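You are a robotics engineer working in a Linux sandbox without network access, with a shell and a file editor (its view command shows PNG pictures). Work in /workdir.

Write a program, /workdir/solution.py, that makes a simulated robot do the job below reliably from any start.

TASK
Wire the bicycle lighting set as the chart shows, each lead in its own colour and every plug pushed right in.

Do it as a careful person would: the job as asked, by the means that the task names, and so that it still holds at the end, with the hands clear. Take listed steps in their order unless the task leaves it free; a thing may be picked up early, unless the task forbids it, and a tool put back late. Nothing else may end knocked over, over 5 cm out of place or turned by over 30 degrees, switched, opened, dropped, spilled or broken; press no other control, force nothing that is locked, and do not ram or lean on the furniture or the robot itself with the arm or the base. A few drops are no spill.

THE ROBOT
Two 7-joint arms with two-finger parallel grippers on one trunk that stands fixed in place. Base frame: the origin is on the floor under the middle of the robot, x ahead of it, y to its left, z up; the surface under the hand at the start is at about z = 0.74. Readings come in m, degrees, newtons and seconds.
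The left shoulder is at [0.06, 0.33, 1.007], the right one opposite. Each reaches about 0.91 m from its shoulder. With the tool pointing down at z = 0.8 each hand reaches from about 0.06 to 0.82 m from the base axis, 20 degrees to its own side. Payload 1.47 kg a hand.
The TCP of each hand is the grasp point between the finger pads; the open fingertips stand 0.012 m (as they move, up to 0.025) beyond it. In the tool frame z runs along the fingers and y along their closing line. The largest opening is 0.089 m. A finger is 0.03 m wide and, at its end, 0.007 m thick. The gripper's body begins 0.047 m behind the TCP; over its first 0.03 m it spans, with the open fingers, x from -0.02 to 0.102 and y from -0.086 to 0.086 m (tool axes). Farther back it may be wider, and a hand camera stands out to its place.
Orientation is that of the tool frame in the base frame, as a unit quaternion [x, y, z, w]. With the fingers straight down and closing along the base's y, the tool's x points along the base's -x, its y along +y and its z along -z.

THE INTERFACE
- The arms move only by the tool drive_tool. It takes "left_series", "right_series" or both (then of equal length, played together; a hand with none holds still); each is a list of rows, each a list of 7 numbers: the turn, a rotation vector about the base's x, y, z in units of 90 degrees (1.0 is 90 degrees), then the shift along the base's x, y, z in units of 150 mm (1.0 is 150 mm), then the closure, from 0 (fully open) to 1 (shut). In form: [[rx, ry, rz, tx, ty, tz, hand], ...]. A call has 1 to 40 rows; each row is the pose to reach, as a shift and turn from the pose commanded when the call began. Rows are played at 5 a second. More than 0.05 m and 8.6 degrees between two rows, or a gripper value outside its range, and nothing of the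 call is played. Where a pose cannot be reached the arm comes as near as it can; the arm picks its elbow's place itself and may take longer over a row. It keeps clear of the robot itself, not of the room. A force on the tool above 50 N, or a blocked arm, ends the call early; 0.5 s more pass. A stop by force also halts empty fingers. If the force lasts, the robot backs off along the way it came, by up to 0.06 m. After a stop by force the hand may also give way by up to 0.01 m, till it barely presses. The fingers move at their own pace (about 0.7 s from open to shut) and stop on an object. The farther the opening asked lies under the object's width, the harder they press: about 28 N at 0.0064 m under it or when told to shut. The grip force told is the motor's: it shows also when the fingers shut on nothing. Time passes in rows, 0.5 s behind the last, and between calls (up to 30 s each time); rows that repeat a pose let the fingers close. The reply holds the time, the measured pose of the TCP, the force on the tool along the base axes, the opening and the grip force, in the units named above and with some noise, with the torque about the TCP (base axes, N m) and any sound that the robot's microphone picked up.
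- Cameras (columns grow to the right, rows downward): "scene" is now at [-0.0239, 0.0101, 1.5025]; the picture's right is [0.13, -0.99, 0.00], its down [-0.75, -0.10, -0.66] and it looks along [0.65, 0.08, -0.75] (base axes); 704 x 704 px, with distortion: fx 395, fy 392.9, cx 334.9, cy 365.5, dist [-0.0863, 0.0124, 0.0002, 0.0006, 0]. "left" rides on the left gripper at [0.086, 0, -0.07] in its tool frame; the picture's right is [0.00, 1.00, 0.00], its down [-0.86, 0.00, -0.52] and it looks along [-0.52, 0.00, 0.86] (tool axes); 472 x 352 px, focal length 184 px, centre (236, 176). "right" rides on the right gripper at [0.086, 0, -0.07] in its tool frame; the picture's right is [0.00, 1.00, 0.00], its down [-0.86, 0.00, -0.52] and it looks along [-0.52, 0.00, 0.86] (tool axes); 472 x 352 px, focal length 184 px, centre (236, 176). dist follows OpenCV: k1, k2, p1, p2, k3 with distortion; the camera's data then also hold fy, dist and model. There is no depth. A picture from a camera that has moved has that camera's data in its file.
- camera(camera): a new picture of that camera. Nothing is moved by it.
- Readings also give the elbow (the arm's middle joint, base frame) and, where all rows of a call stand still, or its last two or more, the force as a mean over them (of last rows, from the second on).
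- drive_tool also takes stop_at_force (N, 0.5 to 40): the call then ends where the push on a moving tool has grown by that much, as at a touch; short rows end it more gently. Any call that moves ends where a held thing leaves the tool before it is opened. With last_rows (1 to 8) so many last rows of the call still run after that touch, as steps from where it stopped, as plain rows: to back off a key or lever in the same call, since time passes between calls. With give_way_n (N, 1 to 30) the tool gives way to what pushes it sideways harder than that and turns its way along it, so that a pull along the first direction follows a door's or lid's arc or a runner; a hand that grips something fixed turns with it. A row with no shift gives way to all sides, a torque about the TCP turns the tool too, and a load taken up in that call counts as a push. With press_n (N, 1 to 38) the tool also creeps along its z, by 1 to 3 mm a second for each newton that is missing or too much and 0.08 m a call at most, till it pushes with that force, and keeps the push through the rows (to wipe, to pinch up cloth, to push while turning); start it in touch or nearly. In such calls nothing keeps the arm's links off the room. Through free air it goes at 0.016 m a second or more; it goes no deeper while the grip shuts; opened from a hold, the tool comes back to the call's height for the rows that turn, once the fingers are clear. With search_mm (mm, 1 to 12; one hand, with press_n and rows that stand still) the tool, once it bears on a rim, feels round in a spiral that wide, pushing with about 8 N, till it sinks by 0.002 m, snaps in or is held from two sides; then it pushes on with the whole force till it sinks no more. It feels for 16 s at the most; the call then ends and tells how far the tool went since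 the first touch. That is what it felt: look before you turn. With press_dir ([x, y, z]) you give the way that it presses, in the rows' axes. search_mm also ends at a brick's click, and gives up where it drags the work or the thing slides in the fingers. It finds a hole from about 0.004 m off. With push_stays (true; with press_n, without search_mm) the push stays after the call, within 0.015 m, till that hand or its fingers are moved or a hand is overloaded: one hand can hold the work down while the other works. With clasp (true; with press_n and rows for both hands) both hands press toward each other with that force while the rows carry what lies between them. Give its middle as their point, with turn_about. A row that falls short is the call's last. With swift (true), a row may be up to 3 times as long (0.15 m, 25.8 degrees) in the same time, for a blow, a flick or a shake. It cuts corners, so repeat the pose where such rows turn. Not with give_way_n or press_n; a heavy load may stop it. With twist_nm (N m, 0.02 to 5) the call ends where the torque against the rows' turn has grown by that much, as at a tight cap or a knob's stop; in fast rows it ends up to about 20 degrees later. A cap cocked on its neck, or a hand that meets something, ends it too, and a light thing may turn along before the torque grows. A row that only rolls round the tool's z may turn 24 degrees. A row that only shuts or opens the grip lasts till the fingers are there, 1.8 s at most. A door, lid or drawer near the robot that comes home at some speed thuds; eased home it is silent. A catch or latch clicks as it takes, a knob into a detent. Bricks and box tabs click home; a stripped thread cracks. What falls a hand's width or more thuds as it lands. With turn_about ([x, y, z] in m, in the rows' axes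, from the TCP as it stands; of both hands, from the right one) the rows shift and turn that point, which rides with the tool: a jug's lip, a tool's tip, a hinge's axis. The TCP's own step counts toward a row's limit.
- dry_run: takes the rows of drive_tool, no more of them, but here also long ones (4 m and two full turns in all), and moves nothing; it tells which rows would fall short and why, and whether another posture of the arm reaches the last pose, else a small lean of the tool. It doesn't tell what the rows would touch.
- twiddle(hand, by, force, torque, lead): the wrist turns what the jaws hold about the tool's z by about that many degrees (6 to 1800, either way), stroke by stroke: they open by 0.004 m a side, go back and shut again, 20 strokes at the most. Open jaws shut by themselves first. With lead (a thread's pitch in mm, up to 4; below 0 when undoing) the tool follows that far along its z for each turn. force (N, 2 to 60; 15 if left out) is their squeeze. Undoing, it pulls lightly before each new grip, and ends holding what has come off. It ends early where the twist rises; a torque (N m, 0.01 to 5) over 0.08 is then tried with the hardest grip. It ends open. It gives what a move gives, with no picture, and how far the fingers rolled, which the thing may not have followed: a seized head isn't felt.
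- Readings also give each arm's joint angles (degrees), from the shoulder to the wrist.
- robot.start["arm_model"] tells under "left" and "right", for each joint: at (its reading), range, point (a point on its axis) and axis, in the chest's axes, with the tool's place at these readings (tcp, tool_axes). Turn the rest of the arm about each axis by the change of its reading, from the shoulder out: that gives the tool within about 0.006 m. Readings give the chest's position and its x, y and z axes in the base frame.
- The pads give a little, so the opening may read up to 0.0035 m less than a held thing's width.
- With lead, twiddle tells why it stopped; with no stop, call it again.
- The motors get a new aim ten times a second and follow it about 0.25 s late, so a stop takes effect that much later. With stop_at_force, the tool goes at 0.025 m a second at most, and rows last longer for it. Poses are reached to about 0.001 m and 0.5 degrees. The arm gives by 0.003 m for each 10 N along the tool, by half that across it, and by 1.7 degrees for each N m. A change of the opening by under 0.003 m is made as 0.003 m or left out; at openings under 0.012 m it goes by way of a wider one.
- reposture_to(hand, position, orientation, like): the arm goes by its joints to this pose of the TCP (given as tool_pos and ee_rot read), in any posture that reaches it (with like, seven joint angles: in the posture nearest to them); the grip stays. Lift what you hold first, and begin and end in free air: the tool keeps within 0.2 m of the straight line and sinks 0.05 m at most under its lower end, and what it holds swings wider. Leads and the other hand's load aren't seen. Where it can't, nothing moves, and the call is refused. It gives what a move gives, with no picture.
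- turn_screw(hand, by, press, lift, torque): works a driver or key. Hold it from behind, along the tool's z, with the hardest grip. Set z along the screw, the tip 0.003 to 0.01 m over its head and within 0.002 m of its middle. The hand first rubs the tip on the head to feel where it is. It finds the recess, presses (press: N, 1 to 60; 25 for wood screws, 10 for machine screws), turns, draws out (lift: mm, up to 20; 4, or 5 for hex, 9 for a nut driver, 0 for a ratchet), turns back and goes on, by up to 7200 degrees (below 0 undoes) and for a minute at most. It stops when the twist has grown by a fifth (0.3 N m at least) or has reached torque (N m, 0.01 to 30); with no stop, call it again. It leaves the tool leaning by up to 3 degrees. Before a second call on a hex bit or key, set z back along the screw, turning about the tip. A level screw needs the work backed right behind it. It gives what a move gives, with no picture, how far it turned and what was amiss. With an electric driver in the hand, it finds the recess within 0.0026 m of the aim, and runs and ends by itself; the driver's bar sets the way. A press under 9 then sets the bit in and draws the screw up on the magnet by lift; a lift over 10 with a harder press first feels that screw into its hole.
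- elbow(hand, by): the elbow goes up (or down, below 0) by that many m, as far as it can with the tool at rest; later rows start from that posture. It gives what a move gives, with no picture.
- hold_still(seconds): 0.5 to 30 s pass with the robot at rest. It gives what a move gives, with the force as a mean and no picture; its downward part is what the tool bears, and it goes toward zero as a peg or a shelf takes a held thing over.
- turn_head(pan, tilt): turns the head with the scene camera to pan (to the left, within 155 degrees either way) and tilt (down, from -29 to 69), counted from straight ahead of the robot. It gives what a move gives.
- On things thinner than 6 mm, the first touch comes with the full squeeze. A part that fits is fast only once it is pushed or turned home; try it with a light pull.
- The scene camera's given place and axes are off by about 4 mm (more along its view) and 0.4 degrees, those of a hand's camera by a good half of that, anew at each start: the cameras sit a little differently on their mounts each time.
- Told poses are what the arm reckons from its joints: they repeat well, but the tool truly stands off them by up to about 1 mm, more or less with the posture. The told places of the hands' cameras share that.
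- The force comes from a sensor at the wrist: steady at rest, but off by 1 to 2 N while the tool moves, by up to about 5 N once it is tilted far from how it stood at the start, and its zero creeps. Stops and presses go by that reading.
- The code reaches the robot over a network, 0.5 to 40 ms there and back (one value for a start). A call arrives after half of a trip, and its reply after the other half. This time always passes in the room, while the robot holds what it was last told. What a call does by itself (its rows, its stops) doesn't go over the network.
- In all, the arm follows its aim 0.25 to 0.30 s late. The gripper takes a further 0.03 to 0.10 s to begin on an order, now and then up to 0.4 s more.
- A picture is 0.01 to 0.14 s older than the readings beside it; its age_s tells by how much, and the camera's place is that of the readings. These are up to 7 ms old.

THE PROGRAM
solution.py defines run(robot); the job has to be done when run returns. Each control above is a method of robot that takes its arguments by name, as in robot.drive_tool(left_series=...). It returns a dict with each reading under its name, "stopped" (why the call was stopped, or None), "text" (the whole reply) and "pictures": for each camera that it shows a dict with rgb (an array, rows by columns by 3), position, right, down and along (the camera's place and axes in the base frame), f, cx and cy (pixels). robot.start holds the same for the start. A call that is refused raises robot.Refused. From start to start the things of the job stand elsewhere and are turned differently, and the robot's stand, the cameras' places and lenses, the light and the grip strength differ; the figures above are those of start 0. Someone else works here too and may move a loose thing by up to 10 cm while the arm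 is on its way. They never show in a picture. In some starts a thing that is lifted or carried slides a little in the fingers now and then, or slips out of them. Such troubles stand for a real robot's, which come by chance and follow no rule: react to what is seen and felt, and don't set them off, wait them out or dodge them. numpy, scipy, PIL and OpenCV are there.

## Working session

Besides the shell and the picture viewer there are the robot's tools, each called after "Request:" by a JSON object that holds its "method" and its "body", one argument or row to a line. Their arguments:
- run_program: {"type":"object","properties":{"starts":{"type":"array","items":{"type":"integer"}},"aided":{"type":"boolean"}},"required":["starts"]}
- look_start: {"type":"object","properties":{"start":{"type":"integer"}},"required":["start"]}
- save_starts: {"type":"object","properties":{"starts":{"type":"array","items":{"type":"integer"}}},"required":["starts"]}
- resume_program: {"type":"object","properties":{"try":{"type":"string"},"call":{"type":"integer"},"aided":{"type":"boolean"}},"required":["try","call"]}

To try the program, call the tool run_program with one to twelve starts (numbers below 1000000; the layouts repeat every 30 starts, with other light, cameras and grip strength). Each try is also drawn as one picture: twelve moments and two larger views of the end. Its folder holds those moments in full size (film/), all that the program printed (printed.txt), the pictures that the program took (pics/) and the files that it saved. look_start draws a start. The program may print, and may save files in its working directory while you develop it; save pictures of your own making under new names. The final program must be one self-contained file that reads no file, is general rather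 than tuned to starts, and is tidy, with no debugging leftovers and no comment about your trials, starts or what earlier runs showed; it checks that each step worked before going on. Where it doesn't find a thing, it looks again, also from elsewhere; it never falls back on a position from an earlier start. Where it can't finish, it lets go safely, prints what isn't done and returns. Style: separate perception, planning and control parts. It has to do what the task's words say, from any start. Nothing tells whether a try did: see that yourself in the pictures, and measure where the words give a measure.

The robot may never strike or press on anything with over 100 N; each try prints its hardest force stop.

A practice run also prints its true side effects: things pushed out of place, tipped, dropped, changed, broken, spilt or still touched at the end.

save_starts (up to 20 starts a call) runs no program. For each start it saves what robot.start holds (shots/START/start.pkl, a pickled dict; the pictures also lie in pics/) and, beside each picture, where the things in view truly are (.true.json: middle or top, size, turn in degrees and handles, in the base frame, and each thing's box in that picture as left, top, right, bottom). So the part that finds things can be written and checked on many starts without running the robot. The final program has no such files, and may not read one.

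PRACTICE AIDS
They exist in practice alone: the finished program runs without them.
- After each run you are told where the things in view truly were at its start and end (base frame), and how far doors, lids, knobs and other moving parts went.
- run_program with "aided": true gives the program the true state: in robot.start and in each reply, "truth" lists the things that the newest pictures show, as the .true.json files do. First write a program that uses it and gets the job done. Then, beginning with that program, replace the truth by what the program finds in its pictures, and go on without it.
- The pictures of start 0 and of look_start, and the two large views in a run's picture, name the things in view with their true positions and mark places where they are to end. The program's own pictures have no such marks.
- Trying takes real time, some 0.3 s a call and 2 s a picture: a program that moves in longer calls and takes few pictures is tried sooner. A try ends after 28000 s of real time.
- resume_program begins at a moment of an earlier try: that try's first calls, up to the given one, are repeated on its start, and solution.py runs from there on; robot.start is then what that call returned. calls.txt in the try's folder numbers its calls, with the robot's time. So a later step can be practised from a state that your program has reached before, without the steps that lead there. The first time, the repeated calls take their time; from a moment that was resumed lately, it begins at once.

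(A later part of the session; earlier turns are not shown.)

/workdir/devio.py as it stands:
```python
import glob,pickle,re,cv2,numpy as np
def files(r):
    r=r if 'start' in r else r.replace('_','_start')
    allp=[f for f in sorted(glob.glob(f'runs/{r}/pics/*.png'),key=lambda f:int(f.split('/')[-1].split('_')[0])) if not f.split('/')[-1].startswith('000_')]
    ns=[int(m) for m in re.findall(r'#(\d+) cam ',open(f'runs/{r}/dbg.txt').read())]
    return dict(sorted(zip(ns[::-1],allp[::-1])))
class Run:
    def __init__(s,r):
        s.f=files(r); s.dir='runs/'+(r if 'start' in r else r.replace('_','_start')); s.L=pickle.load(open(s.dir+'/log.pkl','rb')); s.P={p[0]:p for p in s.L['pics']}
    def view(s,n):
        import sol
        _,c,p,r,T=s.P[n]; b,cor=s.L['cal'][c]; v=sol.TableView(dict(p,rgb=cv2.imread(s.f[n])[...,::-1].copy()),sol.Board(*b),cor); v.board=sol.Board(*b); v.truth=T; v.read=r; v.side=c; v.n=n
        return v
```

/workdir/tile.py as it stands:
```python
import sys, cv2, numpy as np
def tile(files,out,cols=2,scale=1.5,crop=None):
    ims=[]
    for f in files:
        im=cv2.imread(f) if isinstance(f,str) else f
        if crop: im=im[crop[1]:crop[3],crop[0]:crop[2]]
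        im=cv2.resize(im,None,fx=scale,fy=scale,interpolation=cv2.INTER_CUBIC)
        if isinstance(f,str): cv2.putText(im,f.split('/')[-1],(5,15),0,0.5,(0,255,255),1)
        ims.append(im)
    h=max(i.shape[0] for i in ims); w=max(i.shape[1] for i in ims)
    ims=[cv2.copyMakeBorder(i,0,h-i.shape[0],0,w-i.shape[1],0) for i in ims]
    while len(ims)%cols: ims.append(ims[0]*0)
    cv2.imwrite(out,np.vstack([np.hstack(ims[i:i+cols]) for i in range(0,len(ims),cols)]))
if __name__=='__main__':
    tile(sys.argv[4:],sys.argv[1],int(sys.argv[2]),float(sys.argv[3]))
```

Request:
{"method": "run_program", "body": {
  "starts": [3009,3045,3076,3090,3121,3152,3183,3214,3245,3276,3307,3338]
}}

```text
start 3009: the program ran to its end; ended at 1142 s after 616 calls; force stops 0; side effects: none; picture: runs/014_start3009/film.png
truly, at the start (base frame, m): red lead middle [0.425, -0.076, 0.743]; red plug middle [0.521, 0.009, 0.746], turned -64.0 degrees; red plug middle [0.55, -0.05, 0.746], turned -64.0 degrees; green lead middle [0.449, -0.377, 0.743]; green plug middle [0.576, -0.354, 0.746], turned -95.0 degrees; green plug middle [0.57, -0.42, 0.746], turned -95.0 degrees; white lead middle [0.39, 0.311, 0.743]; white plug middle [0.515, 0.339, 0.746], turned -92.0 degrees; white plug middle [0.513, 0.273, 0.746], turned -92.0 degrees; yellow lead middle [0.495, -0.009, 0.747]; yellow plug middle [0.615, -0.045, 0.746], turned -119.0 degrees; yellow plug middle [0.583, -0.103, 0.746], turned -119.0 degrees; blue lead middle [0.473, 0.117, 0.743]; blue plug middle [0.589, 0.171, 0.746], turned -80.0 degrees; blue plug middle [0.6, 0.106, 0.746], turned -80.0 degrees; orange lead middle [0.413, -0.216, 0.743]
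truly, at the end (base frame, m): red lead middle [0.537, 0.167, 0.759]; red plug middle [0.645, 0.3, 0.78], turned -90.0 degrees; red plug middle [0.645, 0.035, 0.78], turned -90.0 degrees; green lead middle [0.532, 0.088, 0.761]; green plug middle [0.645, 0.205, 0.78], turned -90.0 degrees; green plug middle [0.645, -0.033, 0.78], turned -91.0 degrees; white lead middle [0.523, 0.052, 0.756]; white plug middle [0.645, 0.11, 0.779], turned -90.0 degrees; white plug middle [0.645, 0.001, 0.78], turned -90.0 degrees; yellow lead middle [0.523, -0.154, 0.761]; yellow plug middle [0.645, -0.101, 0.78], turned -90.0 degrees; yellow plug middle [0.644, -0.21, 0.78], turned -90.0 degrees; blue lead middle [0.531, -0.186, 0.764]; blue plug middle [0.645, -0.067, 0.78], turned -90.0 degrees; blue plug middle [0.645, -0.305, 0.78], turned -91.0 degrees; orange lead middle [0.537, -0.266, 0.758]
2 setbacks; ["#183 trying again: the right hand didn't get through (stoppe", '#385 trying again: the fingers met something beside the red '] ['#616 all leads are in'] calls 616 real 1833 sim 1142.3

start 3045: the program ran to its end; ended at 1261 s after 635 calls; force stops 0; side effects: none; picture: runs/014_start3045/film.png
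truly, at the start (base frame, m): red lead middle [0.485, -0.136, 0.743]; red plug middle [0.606, -0.103, 0.746], turned -89.0 degrees; red plug middle [0.611, -0.168, 0.746], turned -98.0 degrees; green lead middle [0.397, -0.373, 0.741]; green plug middle [0.522, -0.401, 0.746], turned -117.0 degrees; green plug middle [0.492, -0.459, 0.746], turned -117.0 degrees; white lead middle [0.498, 0.244, 0.743]; white plug middle [0.613, 0.299, 0.746], turned -77.0 degrees; white plug middle [0.627, 0.234, 0.746], turned -80.0 degrees; yellow lead middle [0.512, -0.159, 0.744]; yellow plug middle [0.639, -0.136, 0.746], turned -93.0 degrees; yellow plug middle [0.633, -0.202, 0.746], turned -93.0 degrees; blue lead middle [0.483, 0.111, 0.743]; blue plug middle [0.606, 0.134, 0.746], turned -93.0 degrees; blue plug middle [0.608, 0.069, 0.746], turned -99.0 degrees; orange lead middle [0.523, -0.326, 0.743]
truly, at the end (base frame, m): red lead middle [0.587, 0.117, 0.759]; red plug middle [0.695, 0.25, 0.78], turned -90.0 degrees; red plug middle [0.695, -0.015, 0.779], turned -90.0 degrees; green lead middle [0.582, 0.038, 0.761]; green plug middle [0.695, 0.155, 0.78], turned -89.0 degrees; green plug middle [0.695, -0.083, 0.78], turned -90.0 degrees; white lead middle [0.574, 0.0, 0.757]; white plug middle [0.695, 0.06, 0.78], turned -90.0 degrees; white plug middle [0.695, -0.049, 0.78], turned -90.0 degrees; yellow lead middle [0.573, -0.21, 0.757]; yellow plug middle [0.695, -0.151, 0.78], turned -90.0 degrees; yellow plug middle [0.694, -0.26, 0.78], turned -90.0 degrees; blue lead middle [0.582, -0.234, 0.76]; blue plug middle [0.695, -0.117, 0.78], turned -90.0 degrees; blue plug middle [0.695, -0.355, 0.78], turned -91.0 degrees; orange lead middle [0.587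, -0.317, 0.762]
0 setbacks; [] ['#635 all leads are in'] calls 635 real 2020 sim 1261.4

start 3076: the program ran to its end; ended at 1418 s after 728 calls; force stops 0; side effects: none; picture: runs/014_start3076/film.png
truly, at the start (base frame, m): red lead middle [0.509, 0.021, 0.744]; red plug middle [0.631, 0.058, 0.746], turned -86.0 degrees; red plug middle [0.636, -0.008, 0.746], turned -90.0 degrees; green lead middle [0.459, -0.385, 0.743]; green plug middle [0.558, -0.304, 0.746], turned -66.0 degrees; green plug middle [0.585, -0.364, 0.746], turned -66.0 degrees; white lead middle [0.409, 0.366, 0.742]; white plug middle [0.535, 0.394, 0.746], turned -92.0 degrees; white plug middle [0.532, 0.328, 0.746], turned -92.0 degrees; yellow lead middle [0.527, -0.151, 0.746]; yellow plug middle [0.635, -0.085, 0.746], turned -70.0 degrees; yellow plug middle [0.658, -0.147, 0.746], turned -70.0 degrees; blue lead middle [0.498, 0.117, 0.744]; blue plug middle [0.594, 0.203, 0.746], turned -62.0 degrees; blue plug middle [0.623, 0.144, 0.746], turned -65.0 degrees; orange lead middle [0.451, -0.142, 0.743]
truly, at the end (base frame, m): red lead middle [0.587, 0.216, 0.762]; red plug middle [0.695, 0.085, 0.78], turned 90.0 degrees; red plug middle [0.695, 0.35, 0.78], turned 90.0 degrees; green lead middle [0.582, 0.138, 0.761]; green plug middle [0.695, 0.255, 0.78], turned -90.0 degrees; green plug middle [0.695, 0.017, 0.78], turned -90.0 degrees; white lead middle [0.573, 0.107, 0.756]; white plug middle [0.695, 0.16, 0.779], turned -90.0 degrees; white plug middle [0.694, 0.051, 0.78], turned -90.0 degrees; yellow lead middle [0.573, -0.106, 0.757]; yellow plug middle [0.695, -0.051, 0.78], turned -90.0 degrees; yellow plug middle [0.695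, -0.16, 0.78], turned -90.0 degrees; blue lead middle [0.582, -0.131, 0.764]; blue plug middle [0.695, -0.255, 0.78], turned 90.0 degrees; blue plug middle [0.695, -0.017, 0.78], turned 90.0 degrees; orange lead middle [0.588, -0.218, 0.76]
4 setbacks; ["#291 trying again: the fingers didn't shut on the blue cord ", "#337 trying again: the blue plug didn't stay in", '#352 trying again: something lies close to the blue cord'] ['#728 all leads are in'] calls 728 real 2379 sim 1417.8

start 3090: the program ran to its end; ended at 1151 s after 615 calls; force stops 0; side effects: none; picture: runs/014_start3090/film.png
truly, at the start (base frame, m): red lead middle [0.422, 0.095, 0.744]; red plug middle [0.532, 0.159, 0.746], turned -74.0 degrees; red plug middle [0.551, 0.096, 0.746], turned -77.0 degrees; green lead middle [0.417, -0.306, 0.743]; green plug middle [0.529, -0.244, 0.746], turned -76.0 degrees; green plug middle [0.545, -0.308, 0.746], turned -76.0 degrees; white lead middle [0.371, 0.432, 0.743]; white plug middle [0.499, 0.432, 0.746], turned -105.0 degrees; white plug middle [0.482, 0.368, 0.746], turned -105.0 degrees; yellow lead middle [0.373, 0.048, 0.743]; yellow plug middle [0.498, 0.021, 0.747], turned -114.0 degrees; yellow plug middle [0.469, -0.037, 0.746], turned -115.0 degrees; blue lead middle [0.325, 0.304, 0.743]; blue plug middle [0.447, 0.266, 0.746], turned -122.0 degrees; blue plug middle [0.412, 0.21, 0.746], turned -122.0 degrees; orange lead middle [0.431, -0.051, 0.744]
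truly, at the end (base frame, m): red lead middle [0.487, 0.267, 0.758]; red plug middle [0.595, 0.4, 0.78], turned -90.0 degrees; red plug middle [0.595, 0.135, 0.78], turned -91.0 degrees; green lead middle [0.482, 0.187, 0.763]; green plug middle [0.595, 0.305, 0.78], turned -90.0 degrees; green plug middle [0.595, 0.067, 0.78], turned -90.0 degrees; white lead middle [0.475, 0.149, 0.759]; white plug middle [0.595, 0.101, 0.78], turned 90.0 degrees; white plug middle [0.595, 0.21, 0.78], turned 90.0 degrees; yellow lead middle [0.473, -0.053, 0.757]; yellow plug middle [0.594, -0.001, 0.78], turned -90.0 degrees; yellow plug middle [0.594, -0.11, 0.779], turned -90.0 degrees; blue lead middle [0.483, -0.093, 0.763]; blue plug middle [0.595, 0.033, 0.78], turned -90.0 degrees; blue plug middle [0.595, -0.205, 0.78], turned -90.0 degrees; orange lead middle [0.487, -0.167, 0.758]
1 setbacks; ["#495 trying again: the green plug didn't stay in"] ['#615 all leads are in'] calls 615 real 1851 sim 1150.9

start 3121: the program ran to its end; ended at 1029 s after 538 calls; force stops 0; side effects: none; picture: runs/014_start3121/film.png
truly, at the start (base frame, m): red lead middle [0.387, 0.078, 0.743]; red plug middle [0.549, 0.094, 0.746], turned -84.0 degrees; red plug middle [0.458, -0.006, 0.746], turned -112.0 degrees; green lead middle [0.491, -0.306, 0.743]; green plug middle [0.618, -0.292, 0.746], turned -99.0 degrees; green plug middle [0.608, -0.357, 0.746], turned -99.0 degrees; white lead middle [0.393, 0.37, 0.743]; white plug middle [0.517, 0.399, 0.746], turned -92.0 degrees; white plug middle [0.515, 0.333, 0.746], turned -92.0 degrees; yellow lead middle [0.433, -0.051, 0.743]; yellow plug middle [0.564, -0.045, 0.746], turned -98.0 degrees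; yellow plug middle [0.546, -0.107, 0.746], turned -107.0 degrees; blue lead middle [0.43, 0.216, 0.743]; blue plug middle [0.558, 0.207, 0.746], turned -109.0 degrees; blue plug middle [0.537, 0.145, 0.746], turned -109.0 degrees; orange lead middle [0.445, -0.173, 0.743]
truly, at the end (base frame, m): red lead middle [0.537, 0.219, 0.758]; red plug middle [0.645, 0.35, 0.78], turned -90.0 degrees; red plug middle [0.645, 0.085, 0.78], turned -91.0 degrees; green lead middle [0.532, 0.138, 0.761]; green plug middle [0.644, 0.255, 0.779], turned -90.0 degrees; green plug middle [0.645, 0.017, 0.78], turned -90.0 degrees; white lead middle [0.523, 0.111, 0.757]; white plug middle [0.645, 0.16, 0.78], turned -90.0 degrees; white plug middle [0.644, 0.051, 0.779], turned -90.0 degrees; yellow lead middle [0.523, -0.106, 0.757]; yellow plug middle [0.645, -0.051, 0.78], turned -90.0 degrees; yellow plug middle [0.645, -0.16, 0.78], turned -90.0 degrees; blue lead middle [0.532, -0.136, 0.761]; blue plug middle [0.645, -0.017, 0.78], turned -90.0 degrees; blue plug middle [0.644, -0.255, 0.78], turned -91.0 degrees; orange lead middle [0.537, -0.216, 0.759]
0 setbacks; [] ['#538 all leads are in'] calls 538 real 1684 sim 1028.5

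start 3152: the program ran to its end; ended at 1188 s after 598 calls; force stops 0; side effects: none; picture: runs/014_start3152/film.png
truly, at the start (base frame, m): red lead middle [0.401, 0.014, 0.743]; red plug middle [0.497, 0.102, 0.746], turned -61.0 degrees; red plug middle [0.524, 0.042, 0.746], turned -63.0 degrees; green lead middle [0.403, -0.3, 0.743]; green plug middle [0.531, -0.305, 0.746], turned -107.0 degrees; green plug middle [0.511, -0.368, 0.746], turned -107.0 degrees; white lead middle [0.364, 0.399, 0.743]; white plug middle [0.49, 0.42, 0.746], turned -95.0 degrees; white plug middle [0.484, 0.354, 0.746], turned -95.0 degrees; yellow lead middle [0.405, -0.108, 0.744]; yellow plug middle [0.524, -0.064, 0.746], turned -83.0 degrees; yellow plug middle [0.534, -0.129, 0.746], turned -88.0 degrees; blue lead middle [0.359, 0.142, 0.743]; blue plug middle [0.446, 0.236, 0.746], turned -58.0 degrees; blue plug middle [0.481, 0.18, 0.746], turned -58.0 degrees; orange lead middle [0.383, -0.165, 0.744]
truly, at the end (base frame, m): red lead middle [0.487, 0.218, 0.757]; red plug middle [0.595, 0.35, 0.78], turned -89.0 degrees; red plug middle [0.595, 0.085, 0.78], turned -90.0 degrees; green lead middle [0.482, 0.135, 0.761]; green plug middle [0.595, 0.255, 0.78], turned -90.0 degrees; green plug middle [0.595, 0.017, 0.78], turned -90.0 degrees; white lead middle [0.491, 0.101, 0.762]; white plug middle [0.595, 0.051, 0.78], turned -91.0 degrees; white plug middle [0.595, 0.16, 0.78], turned -90.0 degrees; yellow lead middle [0.474, -0.104, 0.756]; yellow plug middle [0.595, -0.051, 0.78], turned -90.0 degrees; yellow plug middle [0.595, -0.16, 0.779], turned -90.0 degrees; blue lead middle [0.482, -0.136, 0.761]; blue plug middle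 [0.595, -0.017, 0.78], turned -90.0 degrees; blue plug middle [0.595, -0.255, 0.78], turned -90.0 degrees; orange lead middle [0.487, -0.216, 0.759]
0 setbacks; [] ['#598 all leads are in'] calls 598 real 1978 sim 1188.4

start 3183: the program ran to its end; ended at 1125 s after 566 calls; force stops 0; side effects: none; picture: runs/014_start3183/film.png
truly, at the start (base frame, m): red lead middle [0.434, -0.004, 0.743]; red plug middle [0.547, 0.026, 0.746], turned -75.0 degrees; red plug middle [0.565, -0.038, 0.746], turned -75.0 degrees; green lead middle [0.416, -0.475, 0.743]; green plug middle [0.531, -0.419, 0.746], turned -79.0 degrees; green plug middle [0.544, -0.483, 0.746], turned -79.0 degrees; white lead middle [0.445, 0.389, 0.743]; white plug middle [0.572, 0.372, 0.746], turned -112.0 degrees; white plug middle [0.547, 0.311, 0.746], turned -112.0 degrees; yellow lead middle [0.35, -0.08, 0.743]; yellow plug middle [0.478, -0.069, 0.746], turned -100.0 degrees; yellow plug middle [0.466, -0.134, 0.746], turned -100.0 degrees; blue lead middle [0.431, 0.171, 0.743]; blue plug middle [0.557, 0.147, 0.746], turned -115.0 degrees; blue plug middle [0.529, 0.088, 0.746], turned -115.0 degrees; orange lead middle [0.41, -0.321, 0.743]
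truly, at the end (base frame, m): red lead middle [0.488, 0.178, 0.758]; red plug middle [0.595, 0.3, 0.78], turned -90.0 degrees; red plug middle [0.595, 0.035, 0.78], turned -90.0 degrees; green lead middle [0.481, 0.088, 0.762]; green plug middle [0.595, 0.205, 0.78], turned -90.0 degrees; green plug middle [0.594, -0.033, 0.78], turned -90.0 degrees; white lead middle [0.473, 0.06, 0.758]; white plug middle [0.595, 0.11, 0.78], turned -90.0 degrees; white plug middle [0.595, 0.001, 0.78], turned -91.0 degrees; yellow lead middle [0.473, -0.158, 0.757]; yellow plug middle [0.595, -0.101, 0.78], turned -90.0 degrees; yellow plug middle [0.595, -0.21, 0.78], turned -90.0 degrees; blue lead middle [0.482, -0.185, 0.761]; blue plug middle [0.595, -0.067, 0.78], turned -90.0 degrees; blue plug middle [0.595, -0.305, 0.78], turned -91.0 degrees; orange lead middle [0.487, -0.268, 0.759]
0 setbacks; [] ['#566 all leads are in'] calls 566 real 1774 sim 1125.1

start 3214: the program ran to its end; ended at 1430 s after 737 calls; force stops 0; side effects: none; picture: runs/014_start3214/film.png
truly, at the start (base frame, m): red lead middle [0.526, 0.076, 0.744]; red plug middle [0.626, 0.155, 0.746], turned -66.0 degrees; red plug middle [0.654, 0.095, 0.746], turned -69.0 degrees; green lead middle [0.485, -0.321, 0.743]; green plug middle [0.595, -0.257, 0.746], turned -75.0 degrees; green plug middle [0.613, -0.32, 0.746], turned -75.0 degrees; white lead middle [0.403, 0.367, 0.742]; white plug middle [0.519, 0.42, 0.746], turned -81.0 degrees; white plug middle [0.53, 0.355, 0.746], turned -81.0 degrees; yellow lead middle [0.542, 0.009, 0.744]; yellow plug middle [0.665, -0.03, 0.746], turned -123.0 degrees; yellow plug middle [0.629, -0.085, 0.746], turned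 -123.0 degrees; blue lead middle [0.499, 0.274, 0.743]; blue plug middle [0.62, 0.316, 0.746], turned -85.0 degrees; blue plug middle [0.625, 0.251, 0.746], turned -85.0 degrees; orange lead middle [0.474, -0.175, 0.743]
truly, at the end (base frame, m): red lead middle [0.587, 0.268, 0.758]; red plug middle [0.695, 0.4, 0.78], turned -90.0 degrees; red plug middle [0.695, 0.135, 0.78], turned -90.0 degrees; green lead middle [0.582, 0.191, 0.761]; green plug middle [0.695, 0.305, 0.78], turned -89.0 degrees; green plug middle [0.695, 0.067, 0.78], turned -90.0 degrees; white lead middle [0.574, 0.16, 0.757]; white plug middle [0.695, 0.21, 0.78], turned -90.0 degrees; white plug middle [0.695, 0.101, 0.78], turned -90.0 degrees; yellow lead middle [0.573, -0.057, 0.757]; yellow plug middle [0.695, -0.001, 0.78], turned -90.0 degrees; yellow plug middle [0.695, -0.11, 0.78], turned -90.0 degrees; blue lead middle [0.582, -0.088, 0.761]; blue plug middle [0.695, 0.033, 0.78], turned -90.0 degrees; blue plug middle [0.695, -0.205, 0.78], turned -90.0 degrees; orange lead middle [0.587, -0.168, 0.759]
3 setbacks; ["#442 trying again: the white plug isn't where it was seen", "#450 trying again: the white plug isn't where it was seen", "#465 trying again: the fingers can't get at the white plug"] ['#737 all leads are in'] calls 737 real 2222 sim 1430.4

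start 3245: the program ran to its end; ended at 1077 s after 573 calls; force stops 0; side effects: none; picture: runs/014_start3245/film.png
truly, at the start (base frame, m): red lead middle [0.477, -0.014, 0.743]; red plug middle [0.595, 0.036, 0.746], turned -82.0 degrees; red plug middle [0.605, -0.029, 0.746], turned -82.0 degrees; green lead middle [0.467, -0.504, 0.743]; green plug middle [0.576, -0.437, 0.746], turned -73.0 degrees; green plug middle [0.595, -0.5, 0.746], turned -73.0 degrees; white lead middle [0.387, 0.302, 0.743]; white plug middle [0.508, 0.258, 0.746], turned -125.0 degrees; white plug middle [0.47, 0.204, 0.746], turned -125.0 degrees; yellow lead middle [0.472, -0.141, 0.743]; yellow plug middle [0.6, -0.149, 0.746], turned -109.0 degrees; yellow plug middle [0.579, -0.212, 0.746], turned -109.0 degrees; blue lead middle [0.389, 0.059, 0.744]; blue plug middle [0.504, 0.139, 0.746], turned -69.0 degrees; blue plug middle [0.51, 0.058, 0.747], turned -69.0 degrees; orange lead middle [0.47, -0.333, 0.743]
truly, at the end (base frame, m): red lead middle [0.537, 0.12, 0.758]; red plug middle [0.645, 0.25, 0.78], turned -90.0 degrees; red plug middle [0.645, -0.015, 0.779], turned -90.0 degrees; green lead middle [0.532, 0.035, 0.761]; green plug middle [0.645, 0.155, 0.78], turned -90.0 degrees; green plug middle [0.645, -0.083, 0.78], turned -90.0 degrees; white lead middle [0.523, 0.012, 0.757]; white plug middle [0.645, 0.06, 0.78], turned -90.0 degrees; white plug middle [0.645, -0.049, 0.779], turned -90.0 degrees; yellow lead middle [0.527, -0.226, 0.756]; yellow plug middle [0.645, -0.151, 0.779], turned -90.0 degrees; yellow plug middle [0.645, -0.26, 0.779], turned -90.0 degrees; blue lead middle [0.532, -0.236, 0.762]; blue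 plug middle [0.644, -0.117, 0.78], turned -90.0 degrees; blue plug middle [0.645, -0.355, 0.78], turned -90.0 degrees; orange lead middle [0.537, -0.318, 0.759]
0 setbacks; [] ['#573 all leads are in'] calls 573 real 1720 sim 1077.4

start 3276: the program ran to its end; ended at 1128 s after 569 calls; force stops 0; side effects: none; picture: runs/014_start3276/film.png
truly, at the start (base frame, m): red lead middle [0.414, -0.038, 0.743]; red plug middle [0.535, 0.005, 0.746], turned -85.0 degrees; red plug middle [0.54, -0.061, 0.746], turned -85.0 degrees; green lead middle [0.428, -0.414, 0.743]; green plug middle [0.555, -0.396, 0.746], turned -97.0 degrees; green plug middle [0.547, -0.462, 0.746], turned -97.0 degrees; white lead middle [0.346, 0.227, 0.745]; white plug middle [0.434, 0.313, 0.746], turned -60.0 degrees; white plug middle [0.464, 0.277, 0.746], turned -54.0 degrees; yellow lead middle [0.368, -0.174, 0.743]; yellow plug middle [0.489, -0.133, 0.746], turned -86.0 degrees; yellow plug middle [0.494, -0.199, 0.746], turned -86.0 degrees; blue lead middle [0.359, 0.155, 0.743]; blue plug middle [0.486, 0.178, 0.746], turned -90.0 degrees; blue plug middle [0.48, 0.113, 0.746], turned -96.0 degrees; orange lead middle [0.436, -0.294, 0.743]
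truly, at the end (base frame, m): red lead middle [0.487, 0.118, 0.759]; red plug middle [0.595, 0.25, 0.78], turned -90.0 degrees; red plug middle [0.595, -0.015, 0.78], turned -90.0 degrees; green lead middle [0.482, 0.036, 0.761]; green plug middle [0.595, 0.155, 0.78], turned -90.0 degrees; green plug middle [0.595, -0.083, 0.78], turned -90.0 degrees; white lead middle [0.475, 0.018, 0.756]; white plug middle [0.595, 0.06, 0.78], turned -90.0 degrees; white plug middle [0.595, -0.049, 0.78], turned -90.0 degrees; yellow lead middle [0.474, -0.205, 0.755]; yellow plug middle [0.594, -0.151, 0.779], turned -90.0 degrees; yellow plug middle [0.595, -0.26, 0.78], turned -90.0 degrees; blue lead middle [0.482, -0.235, 0.76]; blue plug middle [0.594, -0.117, 0.779], turned -89.0 degrees; blue plug middle [0.595, -0.355, 0.78], turned -90.0 degrees; orange lead middle [0.487, -0.319, 0.759]
0 setbacks; [] ['#569 all leads are in'] calls 569 real 1942 sim 1128.2

start 3307: the program ran to its end; ended at 1154 s after 639 calls; force stops 0; side effects: none; picture: runs/014_start3307/film.png
truly, at the start (base frame, m): red lead middle [0.462, 0.107, 0.743]; red plug middle [0.589, 0.118, 0.746], turned -100.0 degrees; red plug middle [0.578, 0.053, 0.746], turned -100.0 degrees; green lead middle [0.394, -0.221, 0.743]; green plug middle [0.514, -0.175, 0.746], turned -84.0 degrees; green plug middle [0.521, -0.241, 0.746], turned -84.0 degrees; white lead middle [0.381, 0.379, 0.743]; white plug middle [0.493, 0.442, 0.746], turned -75.0 degrees; white plug middle [0.51, 0.379, 0.746], turned -75.0 degrees; yellow lead middle [0.428, -0.064, 0.743]; yellow plug middle [0.551, -0.027, 0.746], turned -88.0 degrees; yellow plug middle [0.553, -0.093, 0.746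], turned -88.0 degrees; blue lead middle [0.493, 0.247, 0.743]; blue plug middle [0.61, 0.299, 0.746], turned -81.0 degrees; blue plug middle [0.62, 0.233, 0.746], turned -81.0 degrees; orange lead middle [0.494, -0.197, 0.747]
truly, at the end (base frame, m): red lead middle [0.537, 0.268, 0.757]; red plug middle [0.645, 0.4, 0.78], turned -89.0 degrees; red plug middle [0.644, 0.135, 0.779], turned -90.0 degrees; green lead middle [0.532, 0.185, 0.761]; green plug middle [0.645, 0.305, 0.78], turned -90.0 degrees; green plug middle [0.644, 0.067, 0.779], turned -90.0 degrees; white lead middle [0.523, 0.152, 0.756]; white plug middle [0.644, 0.21, 0.779], turned -90.0 degrees; white plug middle [0.644, 0.101, 0.779], turned -90.0 degrees; yellow lead middle [0.524, -0.054, 0.756]; yellow plug middle [0.645, -0.001, 0.78], turned -90.0 degrees; yellow plug middle [0.645, -0.11, 0.78], turned -90.0 degrees; blue lead middle [0.532, -0.086, 0.76]; blue plug middle [0.645, 0.033, 0.779], turned -90.0 degrees; blue plug middle [0.645, -0.205, 0.78], turned -91.0 degrees; orange lead middle [0.537, -0.168, 0.762]
0 setbacks; [] ['#639 all leads are in'] calls 639 real 1746 sim 1153.9

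start 3338: the program ran to its end; ended at 1484 s after 780 calls; force stops 0; side effects: none; picture: runs/014_start3338/film.png
truly, at the start (base frame, m): red lead middle [0.462, 0.067, 0.744]; red plug middle [0.574, 0.134, 0.746], turned -74.0 degrees; red plug middle [0.588, 0.069, 0.747], turned -74.0 degrees; green lead middle [0.538, -0.351, 0.743]; green plug middle [0.662, -0.318, 0.746], turned -90.0 degrees; green plug middle [0.661, -0.384, 0.746], turned -90.0 degrees; white lead middle [0.54, 0.375, 0.743]; white plug middle [0.659, 0.421, 0.746], turned -85.0 degrees; white plug middle [0.666, 0.356, 0.746], turned -85.0 degrees; yellow lead middle [0.496, -0.004, 0.744]; yellow plug middle [0.619, 0.027, 0.746], turned -89.0 degrees; yellow plug middle [0.621, -0.039, 0.746], turned -88.0 degrees; blue lead middle [0.452, 0.268, 0.743]; blue plug middle [0.58, 0.259, 0.746], turned -103.0 degrees; blue plug middle [0.565, 0.217, 0.746], turned -108.0 degrees; orange lead middle [0.442, -0.198, 0.743]
truly, at the end (base frame, m): red lead middle [0.587, 0.268, 0.759]; red plug middle [0.695, 0.4, 0.78], turned -90.0 degrees; red plug middle [0.695, 0.135, 0.78], turned -90.0 degrees; green lead middle [0.582, 0.192, 0.761]; green plug middle [0.695, 0.305, 0.78], turned -90.0 degrees; green plug middle [0.695, 0.067, 0.78], turned -90.0 degrees; white lead middle [0.573, 0.159, 0.757]; white plug middle [0.695, 0.21, 0.78], turned -90.0 degrees; white plug middle [0.695, 0.101, 0.78], turned -90.0 degrees; yellow lead middle [0.573, -0.052, 0.757]; yellow plug middle [0.695, -0.001, 0.78], turned -90.0 degrees; yellow plug middle [0.695, -0.11, 0.78], turned -90.0 degrees; blue lead middle [0.582, -0.087, 0.761]; blue plug middle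 [0.695, 0.033, 0.78], turned -90.0 degrees; blue plug middle [0.695, -0.205, 0.78], turned -90.0 degrees; orange lead middle [0.588, -0.167, 0.76]
3 setbacks; ['#82 trying again: the fingers met something beside the yello', '#134 trying again: the fingers met something beside the yell', "#235 trying again: the fingers can't get at the orange plug"] ['#780 all leads are in'] calls 780 real 2258 sim 1483.5
```

```bash
cd /workdir; cat solution.py | head -5; diff <(cat src/*.py) sol.py && echo built; ls runs | tail -15; for s in 3009 3076 3090 3214 3338; do echo == $s; grep -n "again" runs/014_start$s/dbg.txt; done
```

```text
import sys; sys.path.insert(0,'/workdir')
import dev
def run(robot): dev.run(robot)
built
013_start27
013_start28
013_start29
014_start3009
014_start3045
014_start3076
014_start3090
014_start3121
014_start3152
014_start3183
014_start3214
014_start3245
014_start3276
014_start3307
014_start3338
== 3009
237:>>> trying again: the right hand didn't get through (stopped in row 4 (right hand): the force on the tool changed by as much as was asked; the commanded pose now lies on the row's line, as far along as the tool got)
503:>>> trying again: the fingers met something beside the red plug
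== 3076
219:>>> trying again: the fingers can't get at the orange plug
378:>>> trying again: the fingers didn't shut on the blue cord alone
437:>>> trying again: the blue plug didn't stay in
459:>>> trying again: something lies close to the blue cord
== 3090
639:>>> trying again: the green plug didn't stay in
== 3214
575:>>> trying again: the white plug isn't where it was seen
588:>>> trying again: the white plug isn't where it was seen
610:>>> trying again: the fingers can't get at the white plug
== 3338
103:>>> trying again: the fingers met something beside the yellow plug
173:>>> trying again: the fingers met something beside the yellow plug
307:>>> trying again: the fingers can't get at the orange plug
```

```bash
cd /workdir; for s in runs/014_*; do echo -n "$s: "; grep "^seating_gap" $s/dbg.txt | tail -12 | sed 's/.*-> //' | tr '\n' ' '; echo; done; cat lg.py; cat show.py
```

```text
runs/014_start3009: -0.001  -0.00125  2.602e-18  -0.0005  -0.00025  -0.00075  2.602e-18  2.602e-18  -0.00025  -0.00025  -0.00025  -0.001  
runs/014_start3045: -0.00125  -0.001  -0.00075  2.602e-18  2.602e-18  2.602e-18  0.00025  0.0005  2.602e-18  0.00025  0.00025  0.001  
runs/014_start3076: -0.00075  -0.00075  0.0005  -0.00025  0.00025  2.602e-18  -0.00025  2.602e-18  -0.0005  -0.00025  -0.0005  -0.00075  
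runs/014_start3090: -0.001  -0.0005  -0.0005  -0.001  -0.0005  -0.0015  -0.001  -0.0005  -0.00075  -0.0005  -0.00125  -0.00075  
runs/014_start3121: -0.0005  -0.00025  -0.001  -0.00075  -0.00025  -0.0005  -0.0005  2.602e-18  -0.00025  2.602e-18  -0.00075  -0.0005  
runs/014_start3152: -0.001  -0.00125  0.00025  -0.0005  -0.00025  -0.00075  -0.00075  -0.001  -0.0005  2.602e-18  -0.00025  -0.00075  
runs/014_start3183: -0.0005  -0.0005  2.602e-18  -0.0005  -0.001  2.602e-18  -0.0005  -0.001  -0.0005  -0.00025  -0.0005  -0.0005  
runs/014_start3214: -0.0005  -0.00025  -0.00025  -0.0005  -0.00025  0.0005  -0.00025  0.00025  -0.00025  0.00025  -0.00025  -0.0005  
runs/014_start3245: -0.0005  -0.00075  2.602e-18  -0.0005  -0.00025  -0.00075  -0.00075  -0.00025  0.0005  0.00025  -0.00025  0.0005  
runs/014_start3276: -0.00125  -0.00075  -0.0005  -0.00075  0.00025  -0.0005  0.0005  0.00025  -0.00025  -0.0005  -0.00075  -0.001  
runs/014_start3307: 0.00175  0.0015  0.0025  0.0025  0.001  0.0015  0.0015  0.00025  2.602e-18  2.602e-18  -0.0005  -0.0005  
runs/014_start3338: -0.00025  -0.00025  0.00025  2.602e-18  2.602e-18  -0.00025  -0.00025  0.0005  -0.0005  0.00025  -0.00025  2.602e-18  
import sys,re
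r=sys.argv[1].replace('_','_start'); lo,hi=[int(x) for x in (sys.argv[2:4] or (0,99999))]
n=0; scene=0; line=''
for l in open(f'runs/{r}/dbg.txt'):
    m=re.match(r'\s+#(\d+) ',l)
    if m:
        n=int(m.group(1))
        if 'cam scene' in l: scene=n
        f=re.search(r'F \[(.*?)\]',l)
        if lo<=n<=hi and f and 'press' not in l and max(abs(float(x)) for x in f.group(1).split(','))>12 and 'snap' not in l: line+=f' [F#{n} {f.group(1)}]'
        continue
    if not lo<=n<=hi: continue
    if l.startswith(('wire','shift','place','inspect')):
        print(line); l=re.sub(r'\.\d| p-?0','',l.strip()); line=f'S{scene} '+l.replace('wire [, Wiring','W').replace('shift [, Shift','S').replace('place [, Placing','P').replace(')]','')
    elif l.startswith('>>>'): line+=' => '+l[4:].strip().replace('trying again: ','')[:45]
    elif l.startswith('surroundings'): line+=' '+''.join(c for c,v in zip('CHL',re.findall('True|False',l)) if v=='True')
    elif l.startswith('reach_down') and float(l.split('->')[1])>.0015: line+=' short%.1f'%(1e3*float(l.split('->')[1]))
    elif l.startswith('push_home'): line+=' '+l.split('->')[1].strip()
    elif l.startswith('seating_gap') and len(sys.argv)>4: line+=' gap'+l.split('->')[1].strip()
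print(line)
import sys,cv2
from tile import tile
from devio import files
a=sys.argv[1:]; o={'-c':'4','-s':'1','-x':''}
for k in o:
    if k in a: i=a.index(k); o[k]=a[i+1]; del a[i:i+2]
ims=[]
for x in a:
    r,cs=x.split(':'); F=files(r)
    for c in cs.split(','):
        lo,hi=(c.split('-')*2)[:2]
        for n,f in F.items():
            if int(lo)<=n<=int(hi) and ('-' not in c or 'scene' not in f):
                im=cv2.imread(f)
                if 'scene' in f: im=cv2.resize(im[270:550,120:580],(472,352),interpolation=cv2.INTER_CUBIC)
                if o['-x']: x0,y0,x1,y1=[int(v) for v in o['-x'].split(',')]; im=im[y0:y1,x0:x1]
                im=cv2.resize(im,None,fx=float(o['-s']),fy=float(o['-s']),interpolation=cv2.INTER_CUBIC)
                cv2.putText(im,f'{r}:{n}',(3,13),0,0.45,(0,255,255),1); ims.append(im)
tile(ims,'v/a.png',int(o['-c']),1); print(len(ims))
```

```bash
cd /workdir; python lg.py 014_3076; sed -n 395,440p runs/014_start3076/dbg.txt | cut -c1-230
```

```text
 => chart: 1 - red - DYNAMO => chart: 2 - white - SPEEDOMETER => chart: 3 - green - BATTERY => chart: 4 - blue - HORN => chart: 5 - yellow - FRONT LAMP => chart: 6 - orange - REAR LAMP
S41 S(yellow right1/20 (449,-145,742 y84) end (436,-184,773 y57)  short1.8
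S65 W(yellow, right0/58, (637,-152,746 y10), 7  True short [-0.6  1.2  0.1] => yellow plug is in
S95 W(yellow, right0/20, (616,-244,746 y-24), 9  True short [0.3 1.3 0.2] => yellow plug is in
S126 W(orange, right0/72, (559,-206,746 y-19), 11  True short [0.4 1.8 0. ] => orange plug is in
S157 P(orange, right1/-40, (589,-147,746 y43), (615,-214,746 y10) CHL => the fingers can't get at the orange plug
S172 S(orange right0/20 (548,-184,745 y-143) end (428,-184,773 y-172) 
S195 P(orange, left0/20, (449,-144,746 y76), (570,-79,746 y10) 
S219 W(orange, right0/72, (579,-78,746 y40), 8  True short [-0.5  1.2 -0.2] => orange plug is in
S250 S(blue right0/20 (427,93,742 y-85) end (434,-199,773 y-111)  short1.7
S274 S(blue right1/20 (527,-115,746 y88) end (384,134,773 y120) L => the fingers didn't shut on the blue cord alon
S296 W(blue, right0/40, (633,-177,746 y-0), 10  [F#324 -2.0, -1.9, -13.7] False short [-2.7  1.3  6.8] => the blue plug didn't stay in
S340 S(blue right1/20 (481,-264,742 y136) end (367,138,773 y242) HL => something lies close to the blue cord
S355 S(blue right0/20 (508,-263,742 y-152) end (392,163,773 y-156)  short1.8
S379 W(blue, right0/40, (532,2,746 y-43), 10  True short [0.8 1.3 0.1] => blue plug is in
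S410 W(blue, left0/20, (573,44,746 y76), 6  True short [0.8 0.1 0. ] => blue plug is in
S441 W(white, left0/72, (536,329,746 y-2), 4  True short [ 0.8 -0.4  0. ] => white plug is in
S472 W(white, left0/20, (547,368,746 y83), 2  True short [-0.4 -0.3  1.2] => white plug is in
S504 S(red left0/20 (445,-188,742 y112) end (429,245,773 y88)  short1.6
S528 W(red, left0/58, (621,145,746 y-12), 3 H True short [-0.2  0.   0.1] => red plug is in
S560 W(red, left0/72, (627,294,746 y41), 0  True short [-0.  -0.2  0.1] => red plug is in
S591 S(green right1/20 (386,-410,742 y118) end (420,-197,773 y172) 
S615 W(green, left0/40, (425,1,746 y75), 1  True short [ 0.4 -0.2  0. ] => green plug is in
S645 W(green, right0/20, (556,24,746 y-44), 5 L True short [ 1.1  1.1 -0.3] => green plug is in
S645 inspect [] => all leads are in
  #304 t603 hold_ r  p [639.8, -134.0, 828.0] F [0.1, 0.0, 0.6] w 22.4 J [-9, 38, 34, 97, -142]  
  #305 cam right
  #306 t605 drive r  p [638.8, -223.2, 827.6] F [0.0, 0.1, 0.4] w 22.4 J [-20, 33, 35, 104, -150]  
  #307 t606 hold_ r  p [638.7, -223.3, 827.5] F [0.0, 0.0, 0.5] w 22.4 J [-20, 33, 35, 104, -150]  
  #308 cam right
measure_plug [[V301, V305, V308], blue, (630.5,-178.6,746.5 y-0.8 p0.0)] -> (629.9,-178.5,749.6 y-0.8 p-16.4) 
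surroundings [[V301, V305, V308], blue, (626.4,-178.5,749.6 y-0.8 p-16.4), 0.0065] -> Surroundings(False, False, False) 
  #309 t608 drive r  p [631.3, -179.0, 823.4] F [0.1, 0.0, 0.6] w 22.4 J [-11, 46, 35, 82, -152]  
  #310 t609 drive r  p [630.7, -178.7, 793.7] F [0.0, 0.1, 0.7] w 22.4 J [-11, 48, 34, 83, -152]  
  #311 t610 drive r  p [630.7, -178.6, 793.9] F [0.0, 0.0, 0.6] w 22.4 J [-11, 48, 34, 83, -152]  
  #312 t612 drive r {'stop_': 3.5} p [631.5, -178.3, 771.8] F [-0.2, 0.1, 1.3] w 22.4 J [-10, 50, 33, 83, -151]  
reach_down [right, (631.1,-178.5,771.5 y-0.8 p-10.4), 0.022, None] -> 0.0003225 
  #313 t614 drive r  p [631.5, -178.2, 771.9] F [-0.3, 0.3, 1.2] w 13.3 J [-10, 50, 33, 83, -151]  
pick [, Wiring(blue, right0/40, (633.8,-177.5,746.5 y-0.5 p0.0), 10), (699.4,-253.8,780.0 y-0.0 p0.0)] -> [right, Grip(2.5,-22.2,p-6.0)] 
  #314 t622 drive r {'stop_': 5} p [668.8, -253.7, 801.4] F [0.1, -0.1, 0.4] w 12.9 J [-20, 40, 32, 97, -154]  
  #315 t623 drive r  p [675.9, -253.7, 802.9] F [-0.1, 0.0, 0.4] w 12.9 J [-19, 41, 32, 95, -155]  
  #316 t624 drive r  p [677.0, -253.8, 802.7] F [-0.2, -0.1, 0.3] w 12.9 J [-19, 41, 32, 95, -154]  
  #317 t627 drive r {'press': 10} p [684.6, -254.9, 799.6] F [-8.3, -1.7, 0.1] w 12.9 J [-18, 43, 32, 92, -155]  
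  #318 t629 drive r {'press': 20} p [684.9, -254.9, 799.9] F [-20.2, -3.1, 5.1] w 12.9 J [-18, 44, 32, 91, -155]  
  #319 t632 drive r {'press': 32} p [687.1, -254.9, 799.1] F [-31.0, -4.3, 8.4] w 13.3 J [-17, 44, 31, 89, -155]  
  #320 t634 drive r {'press': 38} p [694.1, -255.0, 795.8] F [-37.0, -4.8, 7.1] w 13.3 J [-16, 46, 31, 86, -156]  
  #321 t635 drive r  p [693.6, -255.1, 795.2] F [-10.8, -1.4, -2.8] w 13.3 J [-17, 45, 31, 88, -156]  
  #322 t636 drive r  p [693.4, -255.1, 795.0] F [-3.0, -0.9, -9.1] w 13.3 J [-17, 45, 31, 89, -155]  
  #323 t638 drive r  p [693.3, -255.1, 795.0] F [-3.1, -0.8, -9.1] w 13.3 J [-17, 45, 31, 89, -155]  
  #324 t639 drive r  p [693.3, -255.1, 795.0] F [-2.0, -1.9, -13.7] w 13.3 J [-17, 45, 31, 89, -155]  
push_home [, right, (690.6,-253.8,801.8 y-0.0 p6.0)] -> False short [-2.7  1.3  6.8]
  #325 t641 drive r {'stop_': 8} p [679.6, -253.9, 802.6] F [-0.1, 0.0, 0.3] w 13.3 J [-19, 41, 32, 94, -154]  
  #326 t642 drive r  p [679.6, -253.9, 802.6] F [-0.1, -0.1, 0.5] w 22.1 J [-19, 41, 32, 94, -154]  
  #327 t645 drive r {'stop_': 4} p [679.4, -253.7, 862.6] F [0.0, 0.0, 0.5] w 22.1 J [-20, 36, 35, 92, -157]  
  #328 t646 hold_ r  p [679.4, -253.7, 862.4] F [0.1, 0.0, 0.5] w 22.1 J [-20, 36, 35, 92, -157]  
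  #329 cam right
seating_gap [V329, blue, (695.4,-253.8,780.0 y-0.0 p0.0)] -> None 
  #330 dry []
  #331 t648 drive r  p [689.7, -228.8, 885.5] F [0.0, 0.0, 0.4] w 22.1 J [-17, 38, 35, 86, -156]  
  #332 t649 hold_ r  p [689.6, -228.9, 885.5] F [0.0, 0.0, 0.3] w 22.1 J [-17, 38, 35, 86, -156]  
  #333 cam right
seating_gap [V333, blue, (695.4,-253.8,780.0 y-0.0 p0.0)] -> None 
  #334 dry []
  #335 t650 drive r  p [689.5, -279.2, 887.2] F [-0.1, 0.0, 0.6] w 22.1 J [-22, 36, 35, 88, -161]  
  #336 t652 hold_ r  p [689.5, -279.2, 887.2] F [-0.1, 0.0, 0.5] w 22.1 J [-22, 36, 35, 88, -161]  
  #337 cam right
seating_gap [V337, blue, (695.4,-253.8,780.0 y-0.0 p0.0)] -> None 
>>> trying again: the blue plug didn't stay in
let_go []
  #338 t654 drive r  p [623.2, -279.1, 929.8] F [0.1, 0.0, 0.5] w 22.1 J [-31, 20, 41, 104, -164]  
  #339 t655 repos r {'like': [-75, -7, 40, 123, 5, 63, -153]} p [439.5, -600.2, 960.1] F [0.1, -0.2, -0.1] w 22.1 J [-65, -5, 30, 124, -149]  
```

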